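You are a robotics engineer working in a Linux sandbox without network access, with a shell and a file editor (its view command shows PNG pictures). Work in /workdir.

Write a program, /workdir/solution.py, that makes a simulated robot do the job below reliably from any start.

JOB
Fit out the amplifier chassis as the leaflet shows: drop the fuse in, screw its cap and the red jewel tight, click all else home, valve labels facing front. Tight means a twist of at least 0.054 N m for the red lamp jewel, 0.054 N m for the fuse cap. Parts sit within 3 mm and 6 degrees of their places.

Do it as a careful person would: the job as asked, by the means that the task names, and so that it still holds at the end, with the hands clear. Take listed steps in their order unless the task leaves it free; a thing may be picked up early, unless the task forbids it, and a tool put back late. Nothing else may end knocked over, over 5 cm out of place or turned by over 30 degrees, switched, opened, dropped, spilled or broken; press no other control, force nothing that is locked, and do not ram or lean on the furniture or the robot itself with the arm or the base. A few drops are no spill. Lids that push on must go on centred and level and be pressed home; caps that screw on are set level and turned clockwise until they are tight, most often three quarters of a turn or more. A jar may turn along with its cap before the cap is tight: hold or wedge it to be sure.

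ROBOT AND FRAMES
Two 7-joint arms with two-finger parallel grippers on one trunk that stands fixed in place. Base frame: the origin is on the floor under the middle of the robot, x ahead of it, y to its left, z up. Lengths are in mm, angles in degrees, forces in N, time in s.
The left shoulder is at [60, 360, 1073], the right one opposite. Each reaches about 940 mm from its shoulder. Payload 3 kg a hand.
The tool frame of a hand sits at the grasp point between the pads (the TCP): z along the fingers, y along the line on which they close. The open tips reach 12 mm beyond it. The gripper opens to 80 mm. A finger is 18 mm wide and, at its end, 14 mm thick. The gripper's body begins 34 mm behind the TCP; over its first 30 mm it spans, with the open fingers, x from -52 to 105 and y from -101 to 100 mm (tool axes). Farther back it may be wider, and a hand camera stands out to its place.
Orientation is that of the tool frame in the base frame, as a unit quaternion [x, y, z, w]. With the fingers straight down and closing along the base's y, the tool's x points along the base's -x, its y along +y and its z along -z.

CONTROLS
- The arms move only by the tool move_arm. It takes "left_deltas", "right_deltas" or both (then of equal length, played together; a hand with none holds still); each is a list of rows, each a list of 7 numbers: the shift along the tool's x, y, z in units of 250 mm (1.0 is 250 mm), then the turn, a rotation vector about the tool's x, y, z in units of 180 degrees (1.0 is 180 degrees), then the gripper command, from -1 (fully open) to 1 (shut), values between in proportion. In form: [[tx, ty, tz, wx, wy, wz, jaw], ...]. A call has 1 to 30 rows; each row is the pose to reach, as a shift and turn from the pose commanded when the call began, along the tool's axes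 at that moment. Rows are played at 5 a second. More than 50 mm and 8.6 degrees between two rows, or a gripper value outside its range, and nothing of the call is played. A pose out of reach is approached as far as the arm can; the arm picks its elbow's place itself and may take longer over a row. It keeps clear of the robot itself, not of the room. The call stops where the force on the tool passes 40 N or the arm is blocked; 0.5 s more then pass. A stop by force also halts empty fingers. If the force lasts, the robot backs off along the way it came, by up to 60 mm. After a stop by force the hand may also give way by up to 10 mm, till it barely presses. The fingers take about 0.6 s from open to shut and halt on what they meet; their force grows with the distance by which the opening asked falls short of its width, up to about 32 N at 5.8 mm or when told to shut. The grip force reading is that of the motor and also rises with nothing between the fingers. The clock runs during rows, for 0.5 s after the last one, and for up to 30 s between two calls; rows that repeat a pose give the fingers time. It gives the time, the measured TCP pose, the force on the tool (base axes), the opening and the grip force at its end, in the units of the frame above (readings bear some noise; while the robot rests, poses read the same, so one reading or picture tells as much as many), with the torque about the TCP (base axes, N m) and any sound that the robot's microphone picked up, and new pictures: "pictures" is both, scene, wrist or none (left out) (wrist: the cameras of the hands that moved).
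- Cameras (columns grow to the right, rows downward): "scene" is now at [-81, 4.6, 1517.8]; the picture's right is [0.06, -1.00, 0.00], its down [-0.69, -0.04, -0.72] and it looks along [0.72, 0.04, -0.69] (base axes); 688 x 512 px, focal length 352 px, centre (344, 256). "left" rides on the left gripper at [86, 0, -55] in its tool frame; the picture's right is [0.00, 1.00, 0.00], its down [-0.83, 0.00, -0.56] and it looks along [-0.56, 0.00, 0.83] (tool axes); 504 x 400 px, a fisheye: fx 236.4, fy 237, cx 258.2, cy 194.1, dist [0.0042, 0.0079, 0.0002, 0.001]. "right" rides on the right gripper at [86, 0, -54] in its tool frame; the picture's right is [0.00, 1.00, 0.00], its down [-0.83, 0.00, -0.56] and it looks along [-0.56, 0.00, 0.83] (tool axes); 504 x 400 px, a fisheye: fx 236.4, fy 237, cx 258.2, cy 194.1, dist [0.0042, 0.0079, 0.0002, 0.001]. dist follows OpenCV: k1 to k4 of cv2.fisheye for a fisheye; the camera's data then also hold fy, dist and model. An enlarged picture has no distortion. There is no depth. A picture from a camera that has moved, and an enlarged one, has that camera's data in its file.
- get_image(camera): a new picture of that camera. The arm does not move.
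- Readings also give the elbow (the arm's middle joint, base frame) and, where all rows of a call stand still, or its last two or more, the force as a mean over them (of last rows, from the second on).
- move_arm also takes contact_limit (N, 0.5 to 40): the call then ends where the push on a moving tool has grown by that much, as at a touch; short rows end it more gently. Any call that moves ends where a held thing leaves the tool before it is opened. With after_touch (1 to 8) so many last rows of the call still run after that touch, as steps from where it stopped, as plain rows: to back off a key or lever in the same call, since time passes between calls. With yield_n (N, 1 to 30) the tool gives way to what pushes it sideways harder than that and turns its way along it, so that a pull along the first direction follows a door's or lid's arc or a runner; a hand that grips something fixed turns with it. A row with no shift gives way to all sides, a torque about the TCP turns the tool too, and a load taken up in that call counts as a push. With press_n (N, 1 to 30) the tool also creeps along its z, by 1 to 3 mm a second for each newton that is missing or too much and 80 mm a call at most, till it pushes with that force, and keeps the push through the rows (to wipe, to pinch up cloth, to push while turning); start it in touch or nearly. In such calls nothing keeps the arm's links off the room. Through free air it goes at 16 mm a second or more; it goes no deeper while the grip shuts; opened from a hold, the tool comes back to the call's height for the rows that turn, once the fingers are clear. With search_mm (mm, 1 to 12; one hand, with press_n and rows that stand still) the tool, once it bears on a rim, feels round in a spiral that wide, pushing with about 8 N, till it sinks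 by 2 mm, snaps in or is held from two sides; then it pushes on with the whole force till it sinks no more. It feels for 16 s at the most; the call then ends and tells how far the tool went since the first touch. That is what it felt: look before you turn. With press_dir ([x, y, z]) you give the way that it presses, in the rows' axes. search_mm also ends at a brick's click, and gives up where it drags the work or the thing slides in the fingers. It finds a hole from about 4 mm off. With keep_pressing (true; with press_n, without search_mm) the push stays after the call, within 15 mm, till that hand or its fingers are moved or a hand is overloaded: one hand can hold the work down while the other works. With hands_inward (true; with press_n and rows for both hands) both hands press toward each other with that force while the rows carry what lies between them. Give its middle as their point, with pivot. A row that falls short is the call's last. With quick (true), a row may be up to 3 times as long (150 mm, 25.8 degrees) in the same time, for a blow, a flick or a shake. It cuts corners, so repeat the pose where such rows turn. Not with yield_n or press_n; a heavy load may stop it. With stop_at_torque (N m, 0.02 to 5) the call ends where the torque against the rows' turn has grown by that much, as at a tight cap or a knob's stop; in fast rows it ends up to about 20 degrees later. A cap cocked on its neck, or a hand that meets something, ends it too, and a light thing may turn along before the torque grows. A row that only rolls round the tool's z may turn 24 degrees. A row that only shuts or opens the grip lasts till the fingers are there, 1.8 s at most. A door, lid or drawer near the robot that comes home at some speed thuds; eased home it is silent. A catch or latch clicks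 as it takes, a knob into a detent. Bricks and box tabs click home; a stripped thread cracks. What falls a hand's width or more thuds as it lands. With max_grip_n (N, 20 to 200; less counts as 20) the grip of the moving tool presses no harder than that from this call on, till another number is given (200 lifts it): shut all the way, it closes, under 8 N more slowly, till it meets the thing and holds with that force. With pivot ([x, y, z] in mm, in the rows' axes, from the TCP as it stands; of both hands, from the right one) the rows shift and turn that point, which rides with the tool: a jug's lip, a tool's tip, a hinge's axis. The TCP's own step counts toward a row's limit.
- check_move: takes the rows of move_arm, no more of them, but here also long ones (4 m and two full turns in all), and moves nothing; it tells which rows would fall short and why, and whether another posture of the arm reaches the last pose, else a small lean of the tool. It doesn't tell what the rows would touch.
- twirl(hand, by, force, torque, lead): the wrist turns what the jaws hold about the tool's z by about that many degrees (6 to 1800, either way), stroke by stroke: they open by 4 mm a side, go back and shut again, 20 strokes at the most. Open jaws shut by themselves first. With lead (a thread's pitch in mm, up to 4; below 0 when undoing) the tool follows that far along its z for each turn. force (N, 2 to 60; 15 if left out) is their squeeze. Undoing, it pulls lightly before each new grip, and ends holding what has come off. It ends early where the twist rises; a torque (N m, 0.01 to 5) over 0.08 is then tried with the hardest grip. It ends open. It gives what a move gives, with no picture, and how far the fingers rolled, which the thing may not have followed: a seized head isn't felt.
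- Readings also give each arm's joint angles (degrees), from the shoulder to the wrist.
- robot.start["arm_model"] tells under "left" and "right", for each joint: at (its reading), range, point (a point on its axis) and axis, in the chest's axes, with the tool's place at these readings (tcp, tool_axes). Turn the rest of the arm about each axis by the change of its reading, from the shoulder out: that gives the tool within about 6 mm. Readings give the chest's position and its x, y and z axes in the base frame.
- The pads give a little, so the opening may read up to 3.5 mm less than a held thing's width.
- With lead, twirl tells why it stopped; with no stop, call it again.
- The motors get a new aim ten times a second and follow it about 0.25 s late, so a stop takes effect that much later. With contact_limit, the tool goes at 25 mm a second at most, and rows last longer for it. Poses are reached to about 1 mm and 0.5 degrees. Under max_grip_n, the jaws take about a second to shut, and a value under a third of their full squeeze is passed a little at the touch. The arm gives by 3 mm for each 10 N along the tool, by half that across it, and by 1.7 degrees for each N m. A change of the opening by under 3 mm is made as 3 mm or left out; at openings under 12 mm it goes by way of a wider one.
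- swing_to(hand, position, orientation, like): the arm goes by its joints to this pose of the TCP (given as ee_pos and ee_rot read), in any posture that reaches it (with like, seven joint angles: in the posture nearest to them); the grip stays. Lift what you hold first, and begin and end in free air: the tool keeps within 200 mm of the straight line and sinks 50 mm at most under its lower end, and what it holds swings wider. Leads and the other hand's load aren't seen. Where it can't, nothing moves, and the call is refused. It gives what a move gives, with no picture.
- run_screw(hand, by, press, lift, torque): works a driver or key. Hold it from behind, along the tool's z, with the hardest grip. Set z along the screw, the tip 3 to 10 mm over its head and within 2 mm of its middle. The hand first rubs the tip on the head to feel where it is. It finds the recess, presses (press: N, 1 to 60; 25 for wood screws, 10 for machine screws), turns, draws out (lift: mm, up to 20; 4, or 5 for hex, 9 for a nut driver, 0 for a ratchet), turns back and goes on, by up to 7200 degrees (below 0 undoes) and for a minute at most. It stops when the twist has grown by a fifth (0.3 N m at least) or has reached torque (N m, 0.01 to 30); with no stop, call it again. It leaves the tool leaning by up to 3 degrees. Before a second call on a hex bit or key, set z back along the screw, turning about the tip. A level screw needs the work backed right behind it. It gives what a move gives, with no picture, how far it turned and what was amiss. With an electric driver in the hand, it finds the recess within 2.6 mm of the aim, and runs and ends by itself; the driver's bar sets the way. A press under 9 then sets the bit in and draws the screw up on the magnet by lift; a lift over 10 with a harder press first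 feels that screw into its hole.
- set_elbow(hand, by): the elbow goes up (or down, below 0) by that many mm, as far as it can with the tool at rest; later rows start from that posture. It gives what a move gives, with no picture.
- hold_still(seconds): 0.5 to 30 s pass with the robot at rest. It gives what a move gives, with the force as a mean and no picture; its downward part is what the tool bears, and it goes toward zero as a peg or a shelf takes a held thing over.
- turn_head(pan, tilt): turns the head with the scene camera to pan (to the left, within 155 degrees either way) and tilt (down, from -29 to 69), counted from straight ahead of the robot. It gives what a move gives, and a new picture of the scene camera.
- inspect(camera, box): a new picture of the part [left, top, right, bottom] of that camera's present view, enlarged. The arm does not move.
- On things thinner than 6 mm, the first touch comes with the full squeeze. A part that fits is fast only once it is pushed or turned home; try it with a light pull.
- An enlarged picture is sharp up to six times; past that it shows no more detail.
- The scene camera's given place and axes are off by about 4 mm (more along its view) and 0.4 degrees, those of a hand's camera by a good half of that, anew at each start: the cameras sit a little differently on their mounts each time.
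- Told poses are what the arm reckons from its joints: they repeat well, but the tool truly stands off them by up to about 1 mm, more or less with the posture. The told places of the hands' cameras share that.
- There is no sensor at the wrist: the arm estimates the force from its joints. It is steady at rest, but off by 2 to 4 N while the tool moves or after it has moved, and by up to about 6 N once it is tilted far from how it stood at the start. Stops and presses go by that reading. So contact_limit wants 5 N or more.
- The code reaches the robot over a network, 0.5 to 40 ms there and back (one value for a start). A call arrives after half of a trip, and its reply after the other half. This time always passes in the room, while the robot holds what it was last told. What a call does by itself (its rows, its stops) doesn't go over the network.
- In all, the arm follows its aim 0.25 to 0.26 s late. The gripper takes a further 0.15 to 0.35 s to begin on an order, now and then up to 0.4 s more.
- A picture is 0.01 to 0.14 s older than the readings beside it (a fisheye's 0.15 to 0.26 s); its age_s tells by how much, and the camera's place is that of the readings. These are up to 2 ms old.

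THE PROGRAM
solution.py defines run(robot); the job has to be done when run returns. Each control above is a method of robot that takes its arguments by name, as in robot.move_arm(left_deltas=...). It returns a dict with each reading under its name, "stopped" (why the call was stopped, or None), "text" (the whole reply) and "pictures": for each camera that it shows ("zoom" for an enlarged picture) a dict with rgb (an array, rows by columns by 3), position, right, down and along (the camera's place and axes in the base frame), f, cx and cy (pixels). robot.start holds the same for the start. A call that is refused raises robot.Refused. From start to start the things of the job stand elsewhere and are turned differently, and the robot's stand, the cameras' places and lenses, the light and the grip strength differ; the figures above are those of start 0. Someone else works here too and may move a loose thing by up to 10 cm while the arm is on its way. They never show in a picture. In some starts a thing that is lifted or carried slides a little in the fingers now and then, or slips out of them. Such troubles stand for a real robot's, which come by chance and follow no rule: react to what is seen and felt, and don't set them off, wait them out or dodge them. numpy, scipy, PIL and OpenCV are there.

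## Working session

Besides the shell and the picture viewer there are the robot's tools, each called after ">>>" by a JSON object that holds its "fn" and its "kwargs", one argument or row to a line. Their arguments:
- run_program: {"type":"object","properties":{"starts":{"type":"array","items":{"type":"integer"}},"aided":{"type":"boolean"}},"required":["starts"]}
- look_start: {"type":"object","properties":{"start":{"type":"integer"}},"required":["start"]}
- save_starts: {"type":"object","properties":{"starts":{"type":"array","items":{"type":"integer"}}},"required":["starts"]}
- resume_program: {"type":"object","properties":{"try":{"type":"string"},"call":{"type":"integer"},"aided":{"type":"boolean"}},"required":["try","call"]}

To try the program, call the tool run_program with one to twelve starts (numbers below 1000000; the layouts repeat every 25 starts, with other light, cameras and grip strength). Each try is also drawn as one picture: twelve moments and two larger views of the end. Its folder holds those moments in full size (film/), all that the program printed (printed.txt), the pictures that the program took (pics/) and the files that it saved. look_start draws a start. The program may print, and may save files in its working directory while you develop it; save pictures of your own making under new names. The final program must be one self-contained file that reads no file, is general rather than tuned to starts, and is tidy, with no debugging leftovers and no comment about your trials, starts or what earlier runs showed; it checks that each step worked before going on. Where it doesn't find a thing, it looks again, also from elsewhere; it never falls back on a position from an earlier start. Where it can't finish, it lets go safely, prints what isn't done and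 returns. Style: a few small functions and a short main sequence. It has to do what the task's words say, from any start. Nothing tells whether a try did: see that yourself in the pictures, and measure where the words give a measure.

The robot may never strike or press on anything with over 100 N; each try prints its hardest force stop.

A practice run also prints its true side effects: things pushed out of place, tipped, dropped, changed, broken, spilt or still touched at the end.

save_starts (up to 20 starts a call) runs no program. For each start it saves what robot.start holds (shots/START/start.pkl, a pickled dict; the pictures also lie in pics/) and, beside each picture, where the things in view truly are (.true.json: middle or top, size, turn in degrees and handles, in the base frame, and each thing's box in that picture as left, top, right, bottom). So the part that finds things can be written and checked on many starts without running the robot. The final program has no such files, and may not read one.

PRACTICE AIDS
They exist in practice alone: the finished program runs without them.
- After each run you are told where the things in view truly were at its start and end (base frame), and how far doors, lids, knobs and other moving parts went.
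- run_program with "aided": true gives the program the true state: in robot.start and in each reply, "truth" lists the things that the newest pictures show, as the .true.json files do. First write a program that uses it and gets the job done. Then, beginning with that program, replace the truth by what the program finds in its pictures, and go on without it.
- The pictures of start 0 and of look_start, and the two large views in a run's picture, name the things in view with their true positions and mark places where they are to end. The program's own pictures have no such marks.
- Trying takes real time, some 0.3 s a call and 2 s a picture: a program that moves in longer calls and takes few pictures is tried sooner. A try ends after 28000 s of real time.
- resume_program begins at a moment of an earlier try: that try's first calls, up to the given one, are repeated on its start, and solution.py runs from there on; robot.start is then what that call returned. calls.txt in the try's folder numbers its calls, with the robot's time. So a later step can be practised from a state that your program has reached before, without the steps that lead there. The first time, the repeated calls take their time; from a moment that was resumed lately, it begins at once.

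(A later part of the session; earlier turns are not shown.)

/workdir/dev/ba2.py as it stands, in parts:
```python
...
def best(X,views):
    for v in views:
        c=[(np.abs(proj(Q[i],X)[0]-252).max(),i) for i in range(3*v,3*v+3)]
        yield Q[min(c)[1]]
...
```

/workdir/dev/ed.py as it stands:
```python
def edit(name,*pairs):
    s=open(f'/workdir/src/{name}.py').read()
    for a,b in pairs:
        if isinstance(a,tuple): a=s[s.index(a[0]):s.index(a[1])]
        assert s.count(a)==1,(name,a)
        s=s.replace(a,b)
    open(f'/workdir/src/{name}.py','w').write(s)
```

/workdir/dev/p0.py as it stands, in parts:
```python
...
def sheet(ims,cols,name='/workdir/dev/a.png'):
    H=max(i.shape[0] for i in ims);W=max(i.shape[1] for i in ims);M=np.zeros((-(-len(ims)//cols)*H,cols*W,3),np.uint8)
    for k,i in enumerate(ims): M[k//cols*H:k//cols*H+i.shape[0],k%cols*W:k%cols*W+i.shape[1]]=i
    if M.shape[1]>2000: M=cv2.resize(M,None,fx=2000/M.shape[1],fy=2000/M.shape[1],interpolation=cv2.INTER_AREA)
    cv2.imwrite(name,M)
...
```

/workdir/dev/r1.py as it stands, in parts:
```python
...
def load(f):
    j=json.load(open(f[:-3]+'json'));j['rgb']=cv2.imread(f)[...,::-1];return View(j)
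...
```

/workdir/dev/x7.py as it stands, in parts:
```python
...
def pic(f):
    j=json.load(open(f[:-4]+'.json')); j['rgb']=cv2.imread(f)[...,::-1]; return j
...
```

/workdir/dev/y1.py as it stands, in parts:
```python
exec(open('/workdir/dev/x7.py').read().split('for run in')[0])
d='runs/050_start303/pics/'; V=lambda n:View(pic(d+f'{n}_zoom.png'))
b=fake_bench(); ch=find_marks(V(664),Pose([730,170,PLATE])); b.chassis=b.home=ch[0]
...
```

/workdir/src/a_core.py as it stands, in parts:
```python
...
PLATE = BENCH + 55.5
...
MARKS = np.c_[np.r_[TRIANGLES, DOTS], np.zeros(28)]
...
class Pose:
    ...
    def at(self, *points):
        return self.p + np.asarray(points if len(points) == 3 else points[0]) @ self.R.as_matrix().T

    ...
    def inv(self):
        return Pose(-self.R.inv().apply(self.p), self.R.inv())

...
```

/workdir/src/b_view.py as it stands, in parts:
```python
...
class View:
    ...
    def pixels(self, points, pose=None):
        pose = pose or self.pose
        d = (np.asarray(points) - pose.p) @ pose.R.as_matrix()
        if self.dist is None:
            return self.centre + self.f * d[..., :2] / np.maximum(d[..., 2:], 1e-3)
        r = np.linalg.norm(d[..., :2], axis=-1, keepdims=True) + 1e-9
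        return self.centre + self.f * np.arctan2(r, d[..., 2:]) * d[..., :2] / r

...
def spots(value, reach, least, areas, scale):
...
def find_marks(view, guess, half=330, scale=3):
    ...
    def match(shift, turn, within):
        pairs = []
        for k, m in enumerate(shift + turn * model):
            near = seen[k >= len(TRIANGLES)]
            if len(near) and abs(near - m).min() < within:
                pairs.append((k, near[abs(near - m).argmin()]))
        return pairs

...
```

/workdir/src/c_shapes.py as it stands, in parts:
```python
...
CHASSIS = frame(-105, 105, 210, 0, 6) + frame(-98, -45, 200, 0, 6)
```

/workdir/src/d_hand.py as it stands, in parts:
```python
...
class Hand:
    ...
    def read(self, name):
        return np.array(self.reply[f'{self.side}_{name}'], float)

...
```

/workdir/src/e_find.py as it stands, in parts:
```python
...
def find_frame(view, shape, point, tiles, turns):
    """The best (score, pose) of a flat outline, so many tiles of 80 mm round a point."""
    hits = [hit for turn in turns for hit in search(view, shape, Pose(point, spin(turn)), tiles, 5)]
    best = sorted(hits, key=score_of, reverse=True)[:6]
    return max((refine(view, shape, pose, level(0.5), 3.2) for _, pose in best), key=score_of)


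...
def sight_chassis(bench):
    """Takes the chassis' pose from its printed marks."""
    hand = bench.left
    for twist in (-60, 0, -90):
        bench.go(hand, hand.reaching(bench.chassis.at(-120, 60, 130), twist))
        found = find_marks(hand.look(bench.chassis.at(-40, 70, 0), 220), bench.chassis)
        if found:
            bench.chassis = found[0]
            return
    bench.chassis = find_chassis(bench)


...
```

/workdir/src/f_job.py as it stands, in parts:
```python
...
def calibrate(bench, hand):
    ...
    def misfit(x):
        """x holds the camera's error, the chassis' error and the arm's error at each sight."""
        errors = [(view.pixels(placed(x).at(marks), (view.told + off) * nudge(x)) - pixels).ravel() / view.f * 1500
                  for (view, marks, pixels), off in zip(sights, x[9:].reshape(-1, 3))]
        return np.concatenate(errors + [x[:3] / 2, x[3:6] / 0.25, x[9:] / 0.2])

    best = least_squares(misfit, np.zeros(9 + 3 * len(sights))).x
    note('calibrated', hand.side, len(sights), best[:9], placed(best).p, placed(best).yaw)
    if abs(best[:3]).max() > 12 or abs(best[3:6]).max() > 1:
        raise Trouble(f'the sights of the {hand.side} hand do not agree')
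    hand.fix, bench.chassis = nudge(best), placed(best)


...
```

```bash
cd /workdir && export OMP_NUM_THREADS=1 && for r in runs/051_start4*; do echo $r $(stat -c %y $r/pics/000_scene.png | cut -c12-19) $(stat -c %y $r/printed.txt | cut -c12-19); done; cat dev/x7.py | head -20; cat dev/fake.py; sed -n '/def find_marks/,$p' src/b_view.py; cat > dev/z1.py <<'E'
exec(open('/workdir/dev/x7.py').read().split('for run in')[0])
d='runs/051_start413/pics/'
sheet([cv2.imread(d+f'{n}.png') for n in ('015_scene','016_zoom','022_zoom','027_zoom','032_zoom','047_zoom')],3)
E
python3 dev/z1.py
```

```text
runs/051_start400 00:00:00 16:15:56
runs/051_start401 00:00:00 16:16:30
runs/051_start404 00:00:00 16:16:28
runs/051_start405 00:00:00 16:44:10
runs/051_start408 00:00:00 16:15:57
runs/051_start410 00:00:00 16:16:58
runs/051_start411 00:00:00 16:20:45
runs/051_start413 00:00:00 17:01:55
runs/051_start415 00:00:00 16:51:14
runs/051_start417 00:00:00 17:07:25
runs/051_start420 00:00:00 16:34:30
runs/051_start423 00:00:00 16:16:54
exec(open('/workdir/dev/fake.py').read())
import json,re
def pic(f):
    j=json.load(open(f[:-4]+'.json')); j['rgb']=cv2.imread(f)[...,::-1]; return j
def solve(sights,ch,x0=np.zeros(9),**kw):
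    def misfit(x):
        pl=ch*Pose([x[6],x[7],0],spin(x[8]))
        return np.concatenate([(v.pixels(pl.at(m),v.told*nudge(x))-p).ravel()/v.f*1500 for v,m,p in sights]+[x[:3]/2,x[3:6]/.25])
    r=least_squares(misfit,x0,**kw); return r.x,round(r.cost,1),r.nfev,r.status,round(float(np.median(abs(r.fun))),2)
for run in ['runs/049_start207','runs/049_start120','runs/049_start200','runs/049_start215']:
    txt=open(run+'/notes.txt').read()
    Z=sorted(glob.glob(run+'/pics/*_zoom.png'),key=lambda f:int(os.path.basename(f).split('_')[0]))
    c=[int(l.split()[0]) for l in open(run+'/calls.txt') if l.split()[-1]=='inspect']
    m=re.findall(r'#\d+ chassis \[(.*?)\] (\S+)',txt)[-1]; ch=Pose(np.array(m[0].split(),float),spin(float(m[1])))
    for side in('left','right'):
        n=re.search(r'#(\d+) calibrated '+side+r' \d (\[.*?\])',txt); i=c.index(int(n[1])); print(run,side,n[2])
        sights=[]
        for f in Z[i-2:i+1]:
            v=View(pic(f)); r=find_marks(v,ch)
            if r: sights.append((v,*r[1:]))
exec(open('/workdir/dev/p0.py').read())
for f in ('d_hand','e_find','f_job'): exec(open(f'/workdir/src/{f}.py').read())
TRUTH=[[]];QUIET=[False]
src=open('/workdir/dev/tail.py').read()
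exec(src[src.index('def _fmt'):src.index('_calls = [0]')]);exec(src[src.index('def error'):src.index('_look = Head')])
def note(*a):
    if not QUIET[0]: print(*map(_fmt,a))
def keep(*a,**k): pass
def fake_bench():
    b=Bench.__new__(Bench);b.head=Head(None);b.hands=[]
    for side in('left','right'):
        h=Hand.__new__(Hand);h.side=side;h.load=None;h.blocked=[];b.hands.append(h)
    b.left,b.right=b.hands;b.chassis=b.home=b.tray=None;b.loose,b.fitted,b.done,b.absent=[],[],[],[]
    return b
def find_marks(view, guess, half=330, scale=3):
    plan = view.plan(guess.p, half, scale)
    red, green = plan[..., 0], plan[..., 1]
    origin = guess.p[:2] - half
    seen = [origin + spots((red - green) / (red + green + 20), 12, 0.15, (17, 42), scale),
            origin + spots(np.log(plan.mean(2) + 10), 5, 0.35, (1.5, 9), scale)]
    seen = [s @ [1, 1j] for s in seen]
    model = MARKS[:, :2] @ [1, 1j]

    def match(shift, turn, within):
        pairs = []
        for k, m in enumerate(shift + turn * model):
            near = seen[k >= len(TRIANGLES)]
            if len(near) and abs(near - m).min() < within:
                pairs.append((k, near[abs(near - m).argmin()]))
        return pairs

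    facing = np.exp(1j * np.radians(heading(guess.R.apply([1, 0, 0]))))
    tries = [(complex(*guess.p[:2]), facing)]
    for a in seen[0]:
        for b in seen[0]:
            for i in range(len(TRIANGLES)):
                for j in range(i):
                    turn = (a - b) / (model[i] - model[j])
                    if abs(abs(turn) - 1) < 0.04 and abs(np.angle(turn / facing)) < 0.7:
                        turn /= abs(turn)
                        tries.append(((a + b - turn * (model[i] + model[j])) / 2, turn))
    pairs = max((match(*t, 2.5) for t in tries), key=lambda pairs: sum(4 if k < 6 else 1 for k, _ in pairs))
    for within in (2.0, 1.2, None):
        if sum(4 if k < 6 else 1 for k, _ in pairs) < 12:
            return None
        index, points = map(np.array, zip(*pairs))
        turn = np.exp(1j * np.angle(np.vdot(model[index] - model[index].mean(), points - points.mean())))
        shift = points.mean() - turn * model[index].mean()
        if within:
            pairs = match(shift, turn, within)
    pose = Pose([shift.real, shift.imag, PLATE], spin(np.angle(turn, deg=True)))
    return pose, MARKS[index], view.pixels(np.c_[points.real, points.imag, np.full(len(points), PLATE)])
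```

View /workdir/dev/a.png

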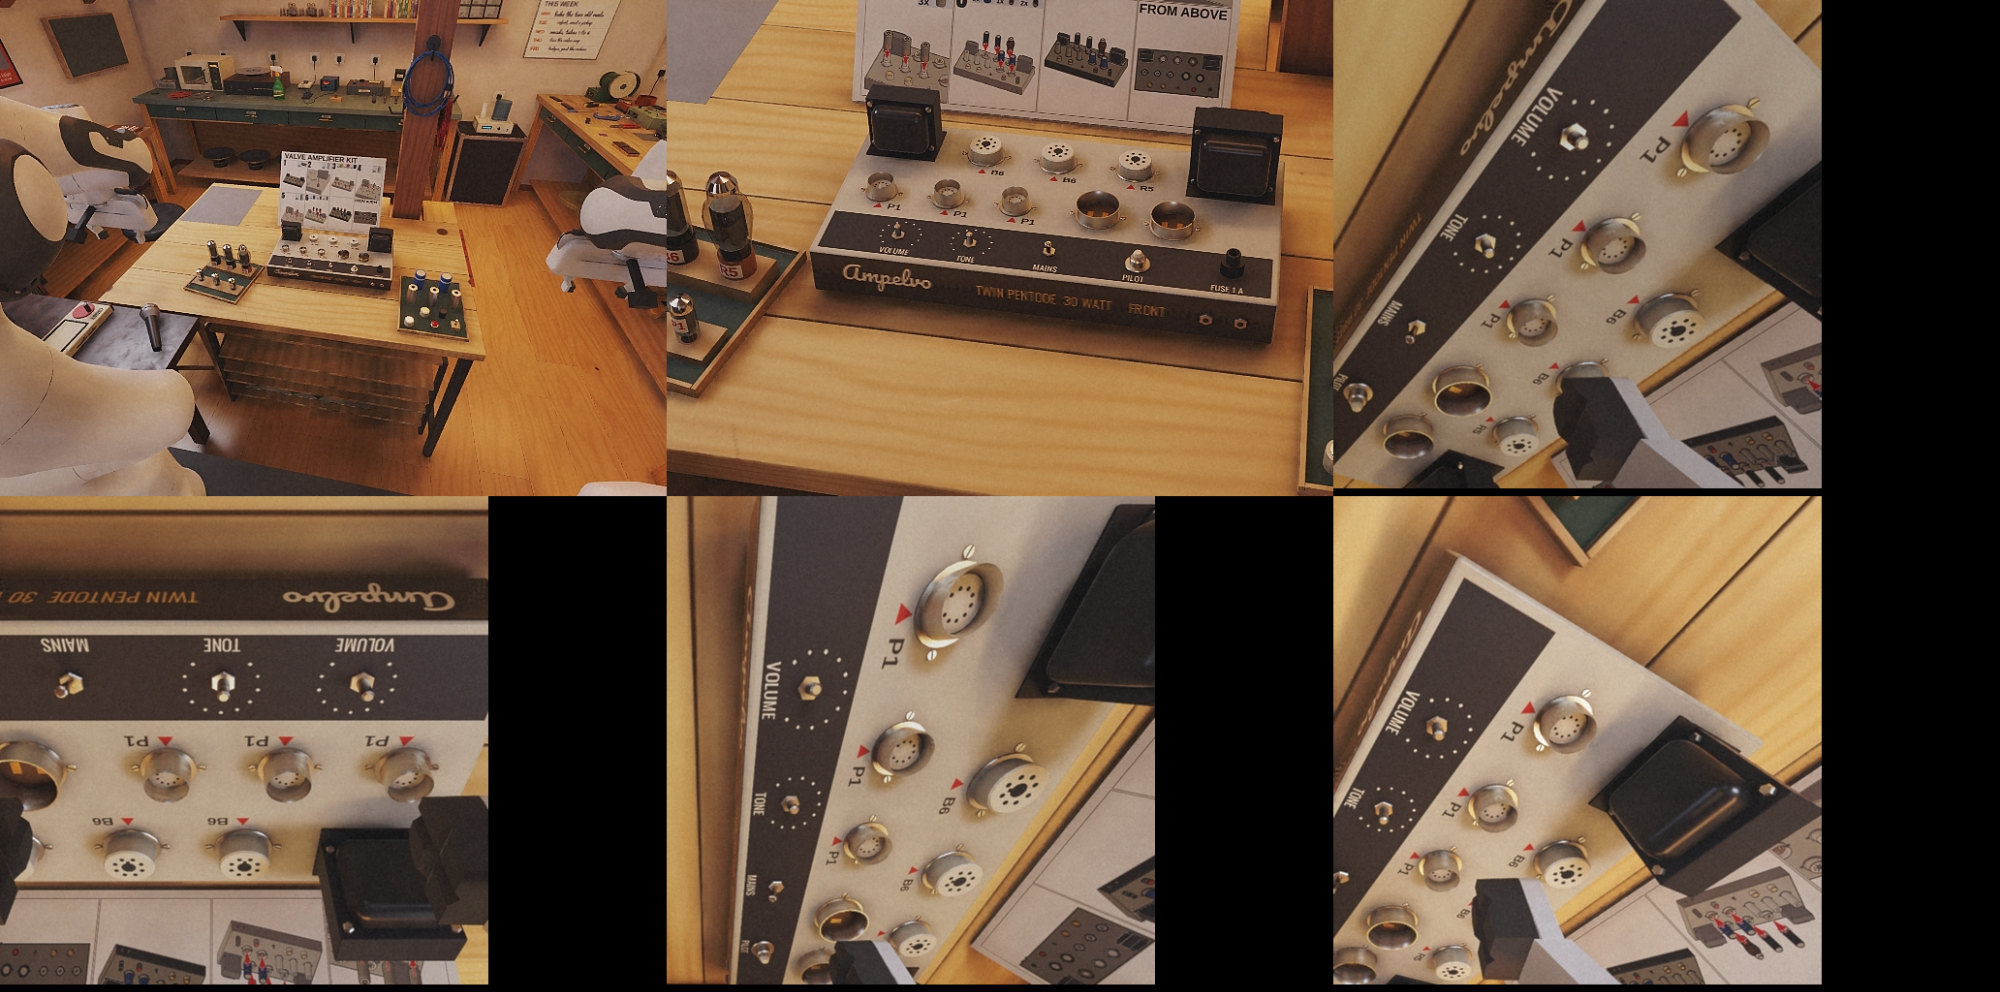

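```bash
cd /workdir && export OMP_NUM_THREADS=1 && sed -n '/def spots/,/def find_marks/p' src/b_view.py; cat > dev/z2.py <<'E'
exec(open('/workdir/dev/x7.py').read().split('for run in')[0])
d='runs/051_start413/pics/'
head=find_frame(View(pic(d+'016_zoom.png')),CHASSIS,[830,180,PLATE],(2,1),(-4,0,4)); print(head[0],head[1].p,head[1].yaw)
ims=[]
for n in ('022','027','032'):
    v=View(pic(d+n+'_zoom.png')); g=head[1]
    plan=v.plan(g.p,330,3); r,gr=plan[...,0],plan[...,1]; o=g.p[:2]-330
    a=o+spots((r-gr)/(r+gr+20),12,.15,(17,42),3); b=o+spots(np.log(plan.mean(2)+10),5,.35,(1.5,9),3)
    a2=o+spots((r-gr)/(r+gr+20),12,.15,(8,80),3)
    f=find_marks(v,g); print(n,len(a),len(a2),len(b),f and (f[0].p,f[0].yaw,len(f[1])))
    print(np.round(g.inv().at(np.c_[a,np.full(len(a),PLATE)])[:,:2],1).tolist())
    im=np.ascontiguousarray(plan[...,::-1].clip(0,255).astype(np.uint8))
    for p in a: cv2.circle(im,tuple(((p-o)*3).astype(int).tolist()),16,(0,255,0),3)
    ims.append(im[500:1500,500:1700])
print(np.round(MARKS[:6],1).tolist())
sheet(ims,3)
E
python3 dev/z2.py
```

```text
def spots(value, reach, least, areas, scale):
    size = int(reach * scale) | 1
    rise = cv2.morphologyEx(cv2.GaussianBlur(value, (0, 0), 0.3 * scale), cv2.MORPH_TOPHAT, np.ones((size, size)))
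    peak = cv2.dilate(rise, np.ones((size, size)))
    mask = (rise > peak / 2) & (peak > least)
    _, _, stats, centres = cv2.connectedComponentsWithStats(mask.astype(np.uint8))
    w, h, area = (stats[:, 2:] / [scale, scale, scale ** 2]).T
    return centres[(area > areas[0]) & (area < areas[1]) & (np.maximum(w / h, h / w) < 1.5)] / scale


def find_marks(view, guess, half=330, scale=3):
0.6214298030184439 [814.3 176.1 795.5] 0.19999999999999932
022 8 8 52 (array([823.8, 243.3, 795.5]), np.float64(1.7978727900209417), 9)
[[47.3, -75.7], [-64.0, -17.1], [261.3, -12.0], [47.5, 2.9], [-23.8, 32.0], [47.7, 77.2], [-23.5, 99.0], [-23.4, 166.1]]
027 5 5 36 None
[[46.4, 0.9], [-25.1, 30.0], [46.6, 75.3], [-24.9, 97.2], [-24.9, 164.3]]
032 8 8 46 (array([824.8, 243.6, 795.5]), np.float64(1.779688809855935), 9)
[[232.1, -110.0], [48.0, -74.9], [261.3, -11.4], [48.3, 3.4], [-22.8, 32.4], [48.6, 77.7], [-22.6, 99.5], [-22.3, 166.4]]
[[-32.6, 165.4, 0.0], [-32.6, 101.4, 0.0], [-32.6, 37.4, 0.0], [35.4, 80.8, 0.0], [35.4, 9.8, 0.0], [35.4, -65.1, 0.0]]
```

```bash
cd /workdir && cat src/d_hand.py | sed -n 1,260p
```

```text
# ---------------------------------------------------------------- one arm

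class Hand:
    def __init__(self, robot, side):
        self.robot, self.side = robot, side
        self.lens = View(robot.get_image(camera=side)['pictures'][side])
        self.reply = robot.hold_still(seconds=0.5)
        self.mount = self.pose.inv() * self.lens.told
        self.fix = Pose()
        self.opening = 80.0
        self.load = None  # the held part, posed in the tool's frame
        self.origin = None  # where it was picked up
        self.blocked = []  # poses that it could not get down to
        self.snapped = False

    def read(self, name):
        return np.array(self.reply[f'{self.side}_{name}'], float)

    @property
    def pose(self):
        return Pose(self.read('ee_pos'), Rotation.from_quat(self.read('ee_rot')))

    def play(self, steps, **options):
        """Plays one call, and tells whether it stopped early at a touch that was asked for."""
        rows = [[*(s.p / 250), *(s.R.as_rotvec() / np.pi), 1 - self.opening / 40] for s in steps]
        self.reply = self.robot.move_arm(**{f'{self.side}_deltas': np.array(rows).tolist()}, **options)
        self.snapped |= 'snap' in self.reply['text']
        stopped = self.reply['stopped']
        if stopped and (not options or 'left the tool' in stopped):
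            raise Trouble(stopped)
        return bool(stopped)

    def move(self, goal, pace=40, rest=0, **options):
        """Goes straight to a pose, by at most pace in a row."""
        for _ in range(8):
            way = self.pose.inv() * goal
            length = np.linalg.norm(way.p)
            count = int(max(length / pace, np.degrees(way.R.magnitude()) / 8)) + 1
            shares = [k / count for k in range(1, min(count, 26) + 1) if length * k / count < 245]
            last = len(shares) == count
            touched = self.play([way.share(s) for s in shares + [1] * (rest * last)], **options)
            if touched or last:
                return touched
        raise Trouble(f'the {self.side} hand does not get to its goal')

    def settle(self, goal, pace=40):
        for _ in range(3):
            self.move(goal, pace, rest=2)
            miss = self.pose.inv() * goal
            if np.linalg.norm(miss.p) < 0.5 and miss.R.magnitude() < 0.006:
                return
        if np.linalg.norm(miss.p) > 3 or miss.R.magnitude() > 0.06:
            note('unsettled', self.side, goal, self.pose, self.read('joint angles'), self.read('elbow'))
            raise Trouble(f'the {self.side} hand falls short of its goal')

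    def lower(self, goal):
        """Goes gently to a pose, where nothing should be in the way."""
        if self.move(goal, 5, contact_limit=10):
            self.blocked.append(goal)
            raise Trouble(f'something is in the way of the {self.side} hand')
        self.settle(goal)

    def press(self, force, **options):
        """Pushes straight down."""
        self.play([Pose()] * 10, press_n=force, press_dir=list(self.pose.R.inv().apply(-UP)), **options)

    def grip(self, opening):
        self.opening = float(np.clip(opening, 0, 80))
        self.play([Pose()] * 3)
        return self.read('opening')

    def outline(self):
        if not self.load:
            return gripper_points(self.opening)
        return np.r_[gripper_points(self.read('opening')), self.load.pose.at(hull(self.load.kind))]

    def travel(self, goal, solids):
        """Goes to a pose by way of the lowest line that clears the solids."""
        rolls, rest = np.array([self.roll(self.pose), self.roll(goal)]), REST[self.side]
        if np.ptp(rolls) > 165:
            self.travel(Pose(rest, attitude(self.bearing(rest) + MID_TWIST[self.side] + rolls.mean())), solids)
        outline = self.outline()
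        for height in np.arange(BENCH, BENCH + 400, 12):
            start, end = self.pose.raised(height), goal.raised(height)
            way = start.inv() * end
            shares = np.linspace(0, 1, int(np.linalg.norm(way.p) / 15 + way.R.magnitude() * 8) + 2)
            if all(clearance((start * way.share(s)).at(outline), solids) > 14 for s in shares):
                break
        if start.p[2] > self.pose.p[2] + 1:
            self.move(start)
        if end.p[2] > goal.p[2] + 1:
            self.move(end)
        self.settle(goal)

    def park(self, solids):
        """Goes to rest. If its joints have wandered, or got stuck up in the air, it swings back into posture."""
        try:
            self.travel(Pose(REST[self.side], attitude(0)), solids)
        except Trouble:
            if self.pose.p[2] < PLATE + 110:
                raise
        if abs(self.read('joint angles') - POSTURE[self.side]).max() > 10:
            self.reply = self.robot.swing_to(hand=self.side, position=list(REST[self.side]),
                                             orientation=[0, 1, 0, 0], like=POSTURE[self.side])
            note('unwound', self.side, self.read('joint angles'), self.pose)

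    def look(self, point, width):
        """An enlarged picture of what lies round a point."""
        camera = self.pose * self.mount
        half = np.clip(self.lens.f * width / 2 / np.linalg.norm(point - camera.p), 42, 150)
        u, v = np.clip(self.lens.pixels(point, camera), half, np.array(self.lens.rgb.shape[1::-1]) - half)
        reply = self.robot.inspect(camera=self.side, box=[int(c) for c in (u - half, v - half, u + half, v + half)])
        return View(reply['pictures']['zoom'], camera.p, self.fix)

    def bearing(self, point):
        return heading(point - SHOULDER[self.side])

    def roll(self, pose):
        """How far the wrist is turned from the middle of its range."""
        x, y, _, _ = pose.R.as_quat()
        twist = 2 * heading([y, -x]) - self.bearing(pose.at(0, 0, -207))
        return (twist - MID_TWIST[self.side] + 180) % 360 - 180

    def reaches(self, pose):
        """Whether the wrist is within the arm's length there."""
        arm = pose.at(0, 0, -207) - SHOULDER[self.side]
        return np.hypot(arm @ pose.axis, np.linalg.norm(np.cross(arm, pose.axis)) - 88) < 706

    def foiled(self, pose):
        """How often the hand was blocked on its way down to a pose like this."""
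        return sum(np.hypot(*(pose.p - tried.p)[:2]) < 10 and (pose.R.inv() * tried.R).magnitude() < 0.2
                   for tried in self.blocked)

    def least_lean(self, point, twist):
        poses = {lean: Pose(point, attitude(twist, lean, self.bearing(point))) for lean in range(50)}
        return next((lean for lean, pose in poses.items() if self.reaches(pose) and self.reaches(pose + 35 * UP)), 50)

    def reaching(self, point, twist):
        """The most upright pose with its grasp point there."""
        return Pose(point, attitude(twist, self.least_lean(point, twist), self.bearing(point)))
```

View /workdir/runs/051_start417/film.png

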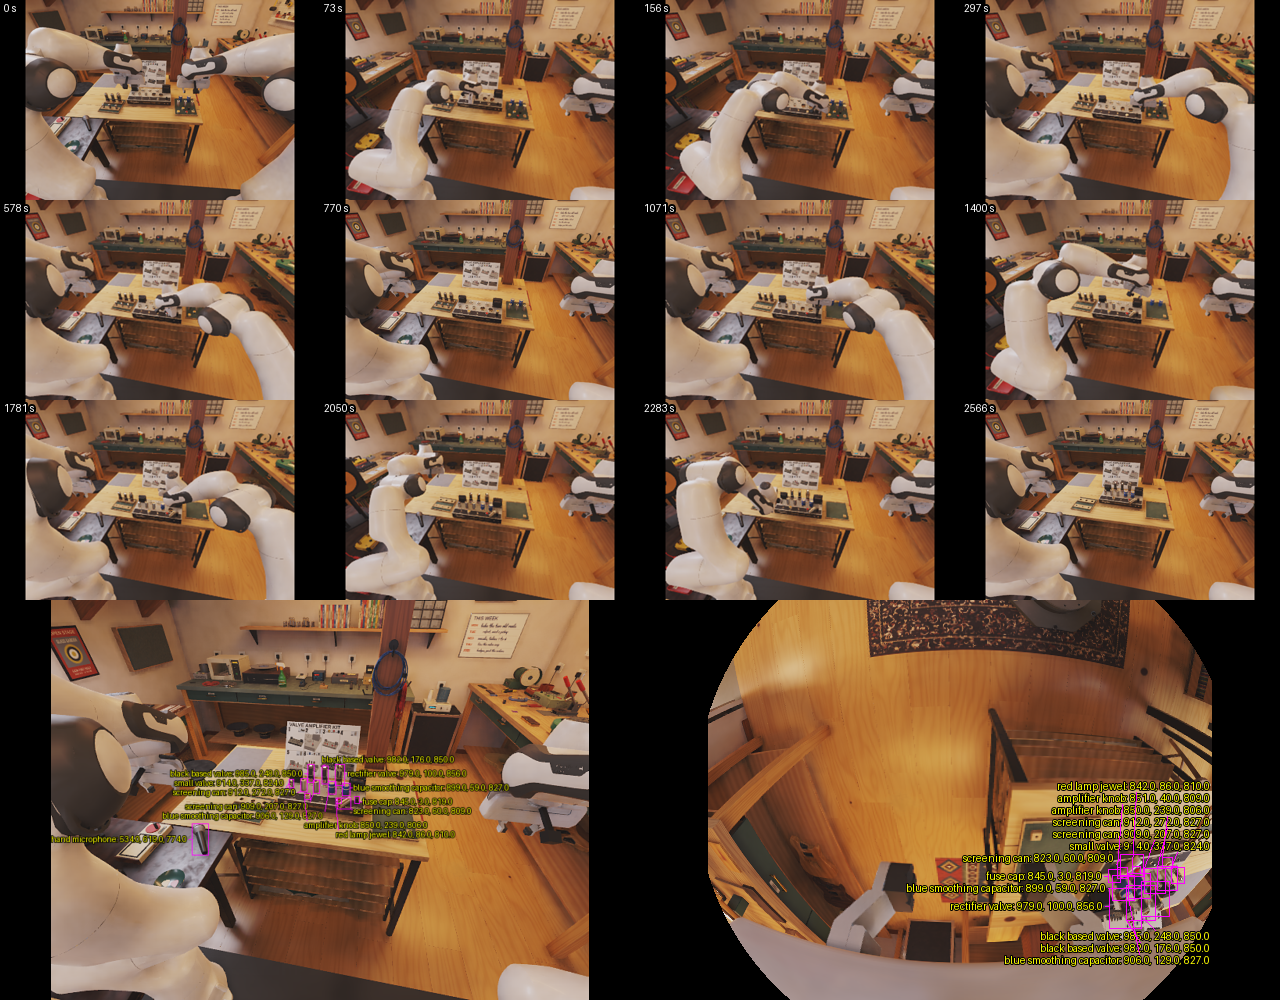

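```bash
cd /workdir && export OMP_NUM_THREADS=1 && cat > /tmp/e1.py <<'E'
exec(open('dev/ed.py').read())
edit('b_view',
("""                    if abs(abs(turn) - 1) < 0.04 and abs(np.angle(turn / facing)) < 0.7:
                        turn /= abs(turn)
""","""                    if abs(abs(turn) - 1) < 0.1 and abs(np.angle(turn / facing)) < 0.7:
"""),
("""        turn = np.exp(1j * np.angle(np.vdot(model[index] - model[index].mean(), points - points.mean())))
        shift = points.mean() - turn * model[index].mean()
        if within:
            pairs = match(shift, turn, within)
""","""        arms = model[index] - model[index].mean()
        turn = np.vdot(arms, points) / np.vdot(arms, arms)
        if within:
            pairs = match(points.mean() - turn * model[index].mean(), turn, within)
    shift = points.mean() - turn / abs(turn) * model[index].mean()
"""),
("""def find_marks(view, guess, half=330, scale=3):
""","""def find_marks(view, guess, half=330, scale=3):
    \"\"\"The chassis' pose, its marks and their pixels. The pattern may look larger or smaller than it is.\"\"\"
"""))
edit('e_find',
("""        if found:
            bench.chassis = found[0]
""","""        if found and abs(found[0].p[1] - bench.chassis.p[1]) < 30:
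            bench.chassis = found[0]
"""))
edit('f_job',("abs(best[:3]).max() > 12 or abs(best[3:6]).max() > 1:","abs(best[:3]).max() > 16 or abs(best[3:6]).max() > 1.2:"))
E
cp -r src old/src_v8b; git diff --stat 2>/dev/null; grep -n -A2 "def find_marks" src/b_view.py; python3 /tmp/e1.py; python3 dev/z2.py | grep -v '^\[\['; for r in runs/051_start4*; do echo $r $(stat -c %y $r/calls.txt | cut -c12-19) $(stat -c %y $r/film.png | cut -c12-19); done; cat runs/051_start417/printed.txt | head -5; grep -n "hold_still" runs/051_start417/calls.txt | tr '\n' ';' | cut -c1-700; ls runs/051_start417/pics | grep zoom.png | sort -n | cut -d_ -f1 | tr '\n' ' '
```

```text
74:def find_marks(view, guess, half=330, scale=3):
75-    plan = view.plan(guess.p, half, scale)
76-    red, green = plan[..., 0], plan[..., 1]
0.6214298030184439 [814.3 176.1 795.5] 0.19999999999999932
022 8 8 52 (array([822.2, 173.1, 795.5]), np.float64(0.07356340779794857), 28)
027 5 5 36 (array([820.7, 171.6, 795.5]), np.float64(0.11261276669651507), 27)
032 8 8 46 (array([823.2, 173.5, 795.5]), np.float64(0.0729203108025104), 28)
runs/051_start400 00:00:00 00:00:00
runs/051_start401 00:00:00 00:00:00
runs/051_start404 00:00:00 00:00:00
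runs/051_start405 00:00:00 00:00:00
runs/051_start408 00:00:00 00:00:00
runs/051_start410 00:00:00 00:00:00
runs/051_start411 00:00:00 00:00:00
runs/051_start413 00:00:00 00:00:00
runs/051_start415 00:00:00 00:00:00
runs/051_start417 00:00:00 00:00:00
runs/051_start420 00:00:00 00:00:00
runs/051_start423 00:00:00 00:00:00
Trouble: something is in the way of the left hand
Trouble: the left hand falls short of its goal
Trouble: something is in the way of the left hand
Trouble: the screening can is not where it was
Trouble: the screening can is not where it was
2:2 1.1 s hold_still;4:4 2.1 s hold_still;418:418 758.0 s hold_still;421:421 762.7 s hold_still;459:459 807.8 s hold_still;462:462 812.1 s hold_still;498:498 857.5 s hold_still;501:501 862.0 s hold_still;682:682 1092.1 s hold_still;685:685 1096.8 s hold_still;819:819 1318.2 s hold_still;820:820 1319.7 s hold_still;898:898 1457.7 s hold_still;899:899 1459.2 s hold_still;977:977 1593.3 s hold_still;978:978 1594.8 s hold_still;1208:1208 1922.6 s hold_still;1211:1211 1926.9 s hold_still;1279:1279 2049.9 s hold_still;1280:1280 2051.4 s hold_still;1349:1349 2168.2 s hold_still;1350:1350 2169.7 s hold_still;1577:1577 2554.4 s hold_still;1580:1580 2558.7 s hold_still;
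016 023 038 057 074 095 114 134 152 166 171 175 177 188 192 195 204 208 213 214 216 217 218 219 220 221 222 228 242 243 251 257 270 271 279 327 332 344 345 354 400 404 418 419 428 434 448 465 478 481 486 487 488 489 490 491 492 493 494 495 496 497 498 504 520 524 529 530 531 532 533 534 535 536 537 538 539 540 541 547 560 565 570 571 572 573 574 575 576 577 578 579 580 581 582 587 598 599 607 610 616 629 630 637 641 647 660 661 666 669 680 694 695 702 708 720 738 747 752 757 758 759 760 761 762 763 764 765 766 767 768 769 773 778 788 792 797 801 805 809 818 830 846 859 860 869 878 888 893 898 899 900 901 902 903 904 905 906 907 908 909 910 914 918 928 931 936 939 944 948 958 968 973 978 979 980 981 982 983 984 985 986 987 988 989 990 993 997 1006 1010 1015 1019 1024 1028 1038 1048 1052 1057 1058 1059 1060 1061 1062 1063 1064 1065 1066 1067 1068 1069 1073 1077 1087 1091 1096 1099 1105 1109 1119 1133 1134 1141 1148 1163 1164 1173 1185 1199 1200 1207 1210 1217 1230 1231 1239 1242 1249 1261 1262 1269 1272 1282 1287 1292 1293 1294 1295 1296 1297 1298 1299 1300 1301 1302 1303 1304 1308 1312 1322 1325 1330 1334 1339 1343 1352 1357 1362 1363 1364 1365 1366 1367 1368 1369 1370 1371 1372 1373 1374 1378 1382 1392 1396 1401 1405 1410 1414 1427 1442 1457 1474 1490 1507 1522 1538 1552 1570 1583 1600 1614 1628 1646 
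```

```bash
cd /workdir && sed -n 1,200p src/a_core.py
```

```text
"""Fits out the valve amplifier chassis. Lengths are in mm, angles in degrees, forces in N."""
from collections import Counter
from contextlib import suppress
from dataclasses import dataclass
from functools import cached_property, partial
from itertools import pairwise, product

import cv2
import numpy as np
from scipy.optimize import least_squares
from scipy.spatial.transform import Rotation

UP = np.array([0.0, 0.0, 1.0])
LYING = Rotation.from_euler('y', 90, degrees=True)
BENCH = 740.0
FELT = BENCH + 6
RACK = BENCH + 8
TRAY_RIM = BENCH + 12
PLATE = BENCH + 55.5
SHOULDER = {'left': np.array([60.0, 360, 1073]), 'right': np.array([60.0, -360, 1073])}
REST = {'left': np.array([450.0, 600, 1080]), 'right': np.array([450.0, -400, 1080])}
POSTURE = {'left': [-32, -16, 0, 135, 0, 61, -32], 'right': [-6, -28, 0, 145, 0, 63, -6]}  # joint angles at rest
MID_TWIST = {'left': -45, 'right': 45}  # the middle of the wrist's range


@dataclass(frozen=True)
class Kind:
    """A sort of part. Heights of its foot are counted from the chassis plate."""
    name: str
    radius: float
    height: float
    depth: float  # of the grasp point under the top
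    width: float  # between the pads
    entry: float  # foot height at which it meets its seat
    home: float  # foot height when fitted
    fit: str
    least: float  # score from which it counts as seen
    valve: bool = False


FUSE = Kind('cartridge fuse', 3, 32, 2, 5.5, 22, -0.5, 'drop', 0.36)
CAP = Kind('fuse cap', 10.5, 24, 1, 20, 31.5, 11.5, 'screw', 0.44)
JEWEL = Kind('red lamp jewel', 11.5, 23.5, 3, 22, 20, 2.5, 'screw', 0.3)
KNOB = Kind('amplifier knob', 13.5, 17, -3.5, 26, 13, 1.5, 'click', 0.41)
SMALL = Kind('small valve', 10.5, 56.5, 18, 20, 15, 0.5, 'click', 0.24, True)
CAN = Kind('screening can', 14.5, 60, 14, 29, 57, 1.5, 'click', 0.32)
CAPACITOR = Kind('blue smoothing capacitor', 17.5, 63.5, 18, 35, 14, 0, 'click', 0.33)
RECTIFIER = Kind('rectifier valve', 22, 121, 18, 38, 14.5, 0.5, 'click', 0.25, True)
BLACK = Kind('black based valve', 16.5, 108.5, 22, 30, 14.5, 0.5, 'click', 0.28, True)

# The leaflet's steps with their seats, from the middle of the plate: x to the back, y to the left.
HOLDER, TONE = (-68, -168), (-72, 68)
STEPS = [(FUSE, HOLDER), (CAP, HOLDER), (JEWEL, (-75, -85)), (KNOB, TONE), (KNOB, (-72, 135)),
         *[(kind, (-12, y)) for kind in (SMALL, CAN) for y in (38, 103, 168)],
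         (CAPACITOR, (-12, -40)), (CAPACITOR, (-16, -110)),
         (RECTIFIER, (62, -66)), (BLACK, (62, 10)), (BLACK, (62, 82))]
STAGE = (-26, -170)

# Solids on the chassis as (x, y, half length, half width, rounding, top): plate, transformers, switch, seats.
SOLIDS = [(0, 0, 105, 210, 0, 0), (69, 167, 25, 35, 0, 61), (63, -160, 31, 42, 0, 72), (-72, -5, 0, 0, 7, 24),
          *[(*seat, 0, 0, kind.radius + 3, kind.entry) for kind, seat in STEPS if kind not in (CAP, CAN)]]
# Solids on the tray, from the middle of its rim: felt, fuse block, rims.
TRAY_SOLIDS = [(0, 0, 114, 97, 0, FELT - TRAY_RIM), (-76, -62, 12, 12, 0, 6),
               *[(x, 0, 0, 97, 3, 0) for x in (-114, 114)], *[(0, y, 114, 0, 3, 0) for y in (-97, 97)]]

# Marks printed on the plate: a red triangle before each valve socket, a ring of dots round each knob.
TRIANGLES = np.array([(-32.65, 165.45), (-32.65, 101.45), (-32.65, 37.4), (35.4, 80.75), (35.4, 9.8), (35.4, -65.1)])
DOTS = np.array([(-69.9 + 18.15 * np.cos(a), y + 18.15 * np.sin(a))
                 for y in (133, 67) for a in np.radians(np.linspace(-131.25, 131.25, 11))])
MARKS = np.c_[np.r_[TRIANGLES, DOTS], np.zeros(28)]


class Trouble(Exception):
    """A step did not go as it should."""


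# ---------------------------------------------------------------- geometry

def spin(degrees):
    return Rotation.from_euler('z', degrees, degrees=True)


def heading(v):
    return np.degrees(np.arctan2(v[1], v[0]))


def attitude(twist, lean=0, toward=None):
    """Fingers down, turned about the vertical by twist, their tips leaning toward a heading."""
    toward = twist if toward is None else toward
    return Rotation.from_euler('ZYZ', [toward, 180 - lean, toward - twist], degrees=True)


class Pose:
    def __init__(self, p=(0, 0, 0), R=Rotation.identity()):
        self.p, self.R = np.array(p, float), R

    def at(self, *points):
        return self.p + np.asarray(points if len(points) == 3 else points[0]) @ self.R.as_matrix().T

    def __mul__(self, other):
        return Pose(self.at(other.p), self.R * other.R)

    def __add__(self, shift):
        return Pose(self.p + shift, self.R)

    def inv(self):
        return Pose(-self.R.inv().apply(self.p), self.R.inv())

    def share(self, part):
        return Pose(self.p * part, Rotation.from_rotvec(self.R.as_rotvec() * part))

    def raised(self, z):
        return self + max(z - self.p[2], 0) * UP

    @property
    def axis(self):
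        return self.R.apply(UP)

    @property
    def yaw(self):
        return heading(self.R.apply([1, 0, 0]))


def nudge(x):
    return Pose(x[:3], Rotation.from_rotvec(x[3:6], degrees=True))


@dataclass(eq=False)
class Part:
    """One part. Its pose sits at the middle of its foot, with a valve's label toward -x."""
    kind: Kind
    pose: Pose

    @property
    def top(self):
        return self.pose.at(0, 0, self.kind.height)

    @property
    def middle(self):
        return self.pose.at(0, 0, self.kind.height / 2)

    @property
    def lying(self):
        return self.pose.axis[2] < 0.5

    @property
    def solid(self):
        run = self.top - self.pose.p
        top = max(self.top[2], self.pose.p[2]) + self.kind.radius * np.hypot(*self.pose.axis[:2])
        return (*self.middle[:2], np.hypot(*run[:2]) / 2, 0, self.kind.radius, top, heading(run))


def laid(kind, middle, bearing):
    """The pose of a part that lies with its top toward a bearing."""
    return Pose(middle, spin(bearing) * LYING) * Pose(-kind.height / 2 * UP)


def hull(kind):
    return grid((-kind.radius, kind.radius, 3), (-kind.radius, kind.radius, 3), (0, kind.height, 3))


def grid(*spans):
    """Points that fill a box, given as (low, high, count) for each axis."""
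    return np.stack(np.meshgrid(*[np.linspace(*span) for span in spans]), -1).reshape(-1, len(spans))


def gripper_points(opening):
    """Points on the fingers, the body, the camera and the wrist, in the tool's frame."""
    finger = np.r_[grid((-9, 9, 4), (0, 14, 3), (12, -10, 2)), grid((-10, 10, 4), (20, 26, 2), (-30, -30, 1))]
    finger = finger + [0, opening / 2, 0]
    return np.r_[finger, finger * [1, -1, 1], grid((-24, 24, 5), (-101, 101, 21), (-34, -34, 1)),
                 grid((-32, 32, 2), (-101, 101, 21), (-48, -48, 1)), grid((-52, -36, 3), (-18, 18, 4), (-35, -35, 1)),
                 grid((68, 105, 4), (-18, 18, 4), (-37, -65, 2)), grid((-55, 55, 6), (-55, 55, 6), (-95, -170, 3))]


def clearance(points, solids):
    """The least gap between the points and solids of (x, y, half length, half width, rounding, top, yaw)."""
    x, y, length, width, rounding, top, yaw = np.transpose(solids)
    local = ((points[:, :2] @ [1, 1j])[:, None] - x - 1j * y) * np.exp(-1j * np.radians(yaw))
    along, across = abs(local.real) - length, abs(local.imag) - width
    beside = np.hypot(np.maximum(along, 0), np.maximum(across, 0)) + np.minimum(np.maximum(along, across), 0)
    return np.maximum(beside - rounding, points[:, 2:] - top).min()
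```

```bash
cd /workdir && export OMP_NUM_THREADS=1 && cat > dev/z3.py <<'E'
exec(open('/workdir/dev/x7.py').read().split('for run in')[0])
d='runs/051_start417/pics/'
N=(448,465,478,481,504,520,524,547,560,565,694,695,702,708,720,738,747,752,773,778)
ims=[]
for n in N:
    im=cv2.resize(cv2.imread(d+f'{n}_zoom.png'),(400,400)); j=json.load(open(d+f'{n}_zoom.json'))
    cv2.putText(im,f"{n} {np.round(j['position']).astype(int).tolist()}",(5,22),0,.65,(0,255,0),2); ims.append(im)
cv2.imwrite('dev/a.png',np.vstack([np.hstack(ims[i:i+5]) for i in range(0,20,5)]))
E
python3 dev/z3.py; sed -n '395,422p;448,462p' runs/051_start417/calls.txt | cut -c1-40 | tr '\n' ';'
```

```text
395 727.4 s move_arm;396 728.5 s move_arm;397 729.6 s move_arm;398 729.6 s inspect;399 730.8 s move_arm;400 731.9 s move_arm;401 734.4 s move_arm;402 736.3 s move_arm;403 737.8 s move_arm;404 739.6 s move_arm;405 741.3 s move_arm;406 742.6 s move_arm;407 743.7 s move_arm;408 744.9 s move_arm;409 746.1 s swing_to;410 747.8 s move_arm;411 749.5 s move_arm;412 751.7 s move_arm;413 752.8 s move_arm;414 753.9 s move_arm;415 753.9 s inspect;416 754.9 s move_arm;417 756.5 s move_arm;418 758.0 s hold_still;419 759.5 s move_arm;420 761.2 s move_arm;421 762.7 s hold_still;422 764.4 s move_arm;448 794.7 s move_arm;449 796.4 s move_arm;450 798.5 s move_arm;451 799.6 s move_arm;452 800.7 s move_arm;453 800.7 s inspect;454 801.7 s move_arm;455 803.0 s move_arm;456 804.1 s move_arm;457 805.2 s move_arm;458 806.3 s move_arm;459 807.8 s hold_still;460 809.1 s move_arm;461 810.6 s move_arm;462 812.1 s hold_still;
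```

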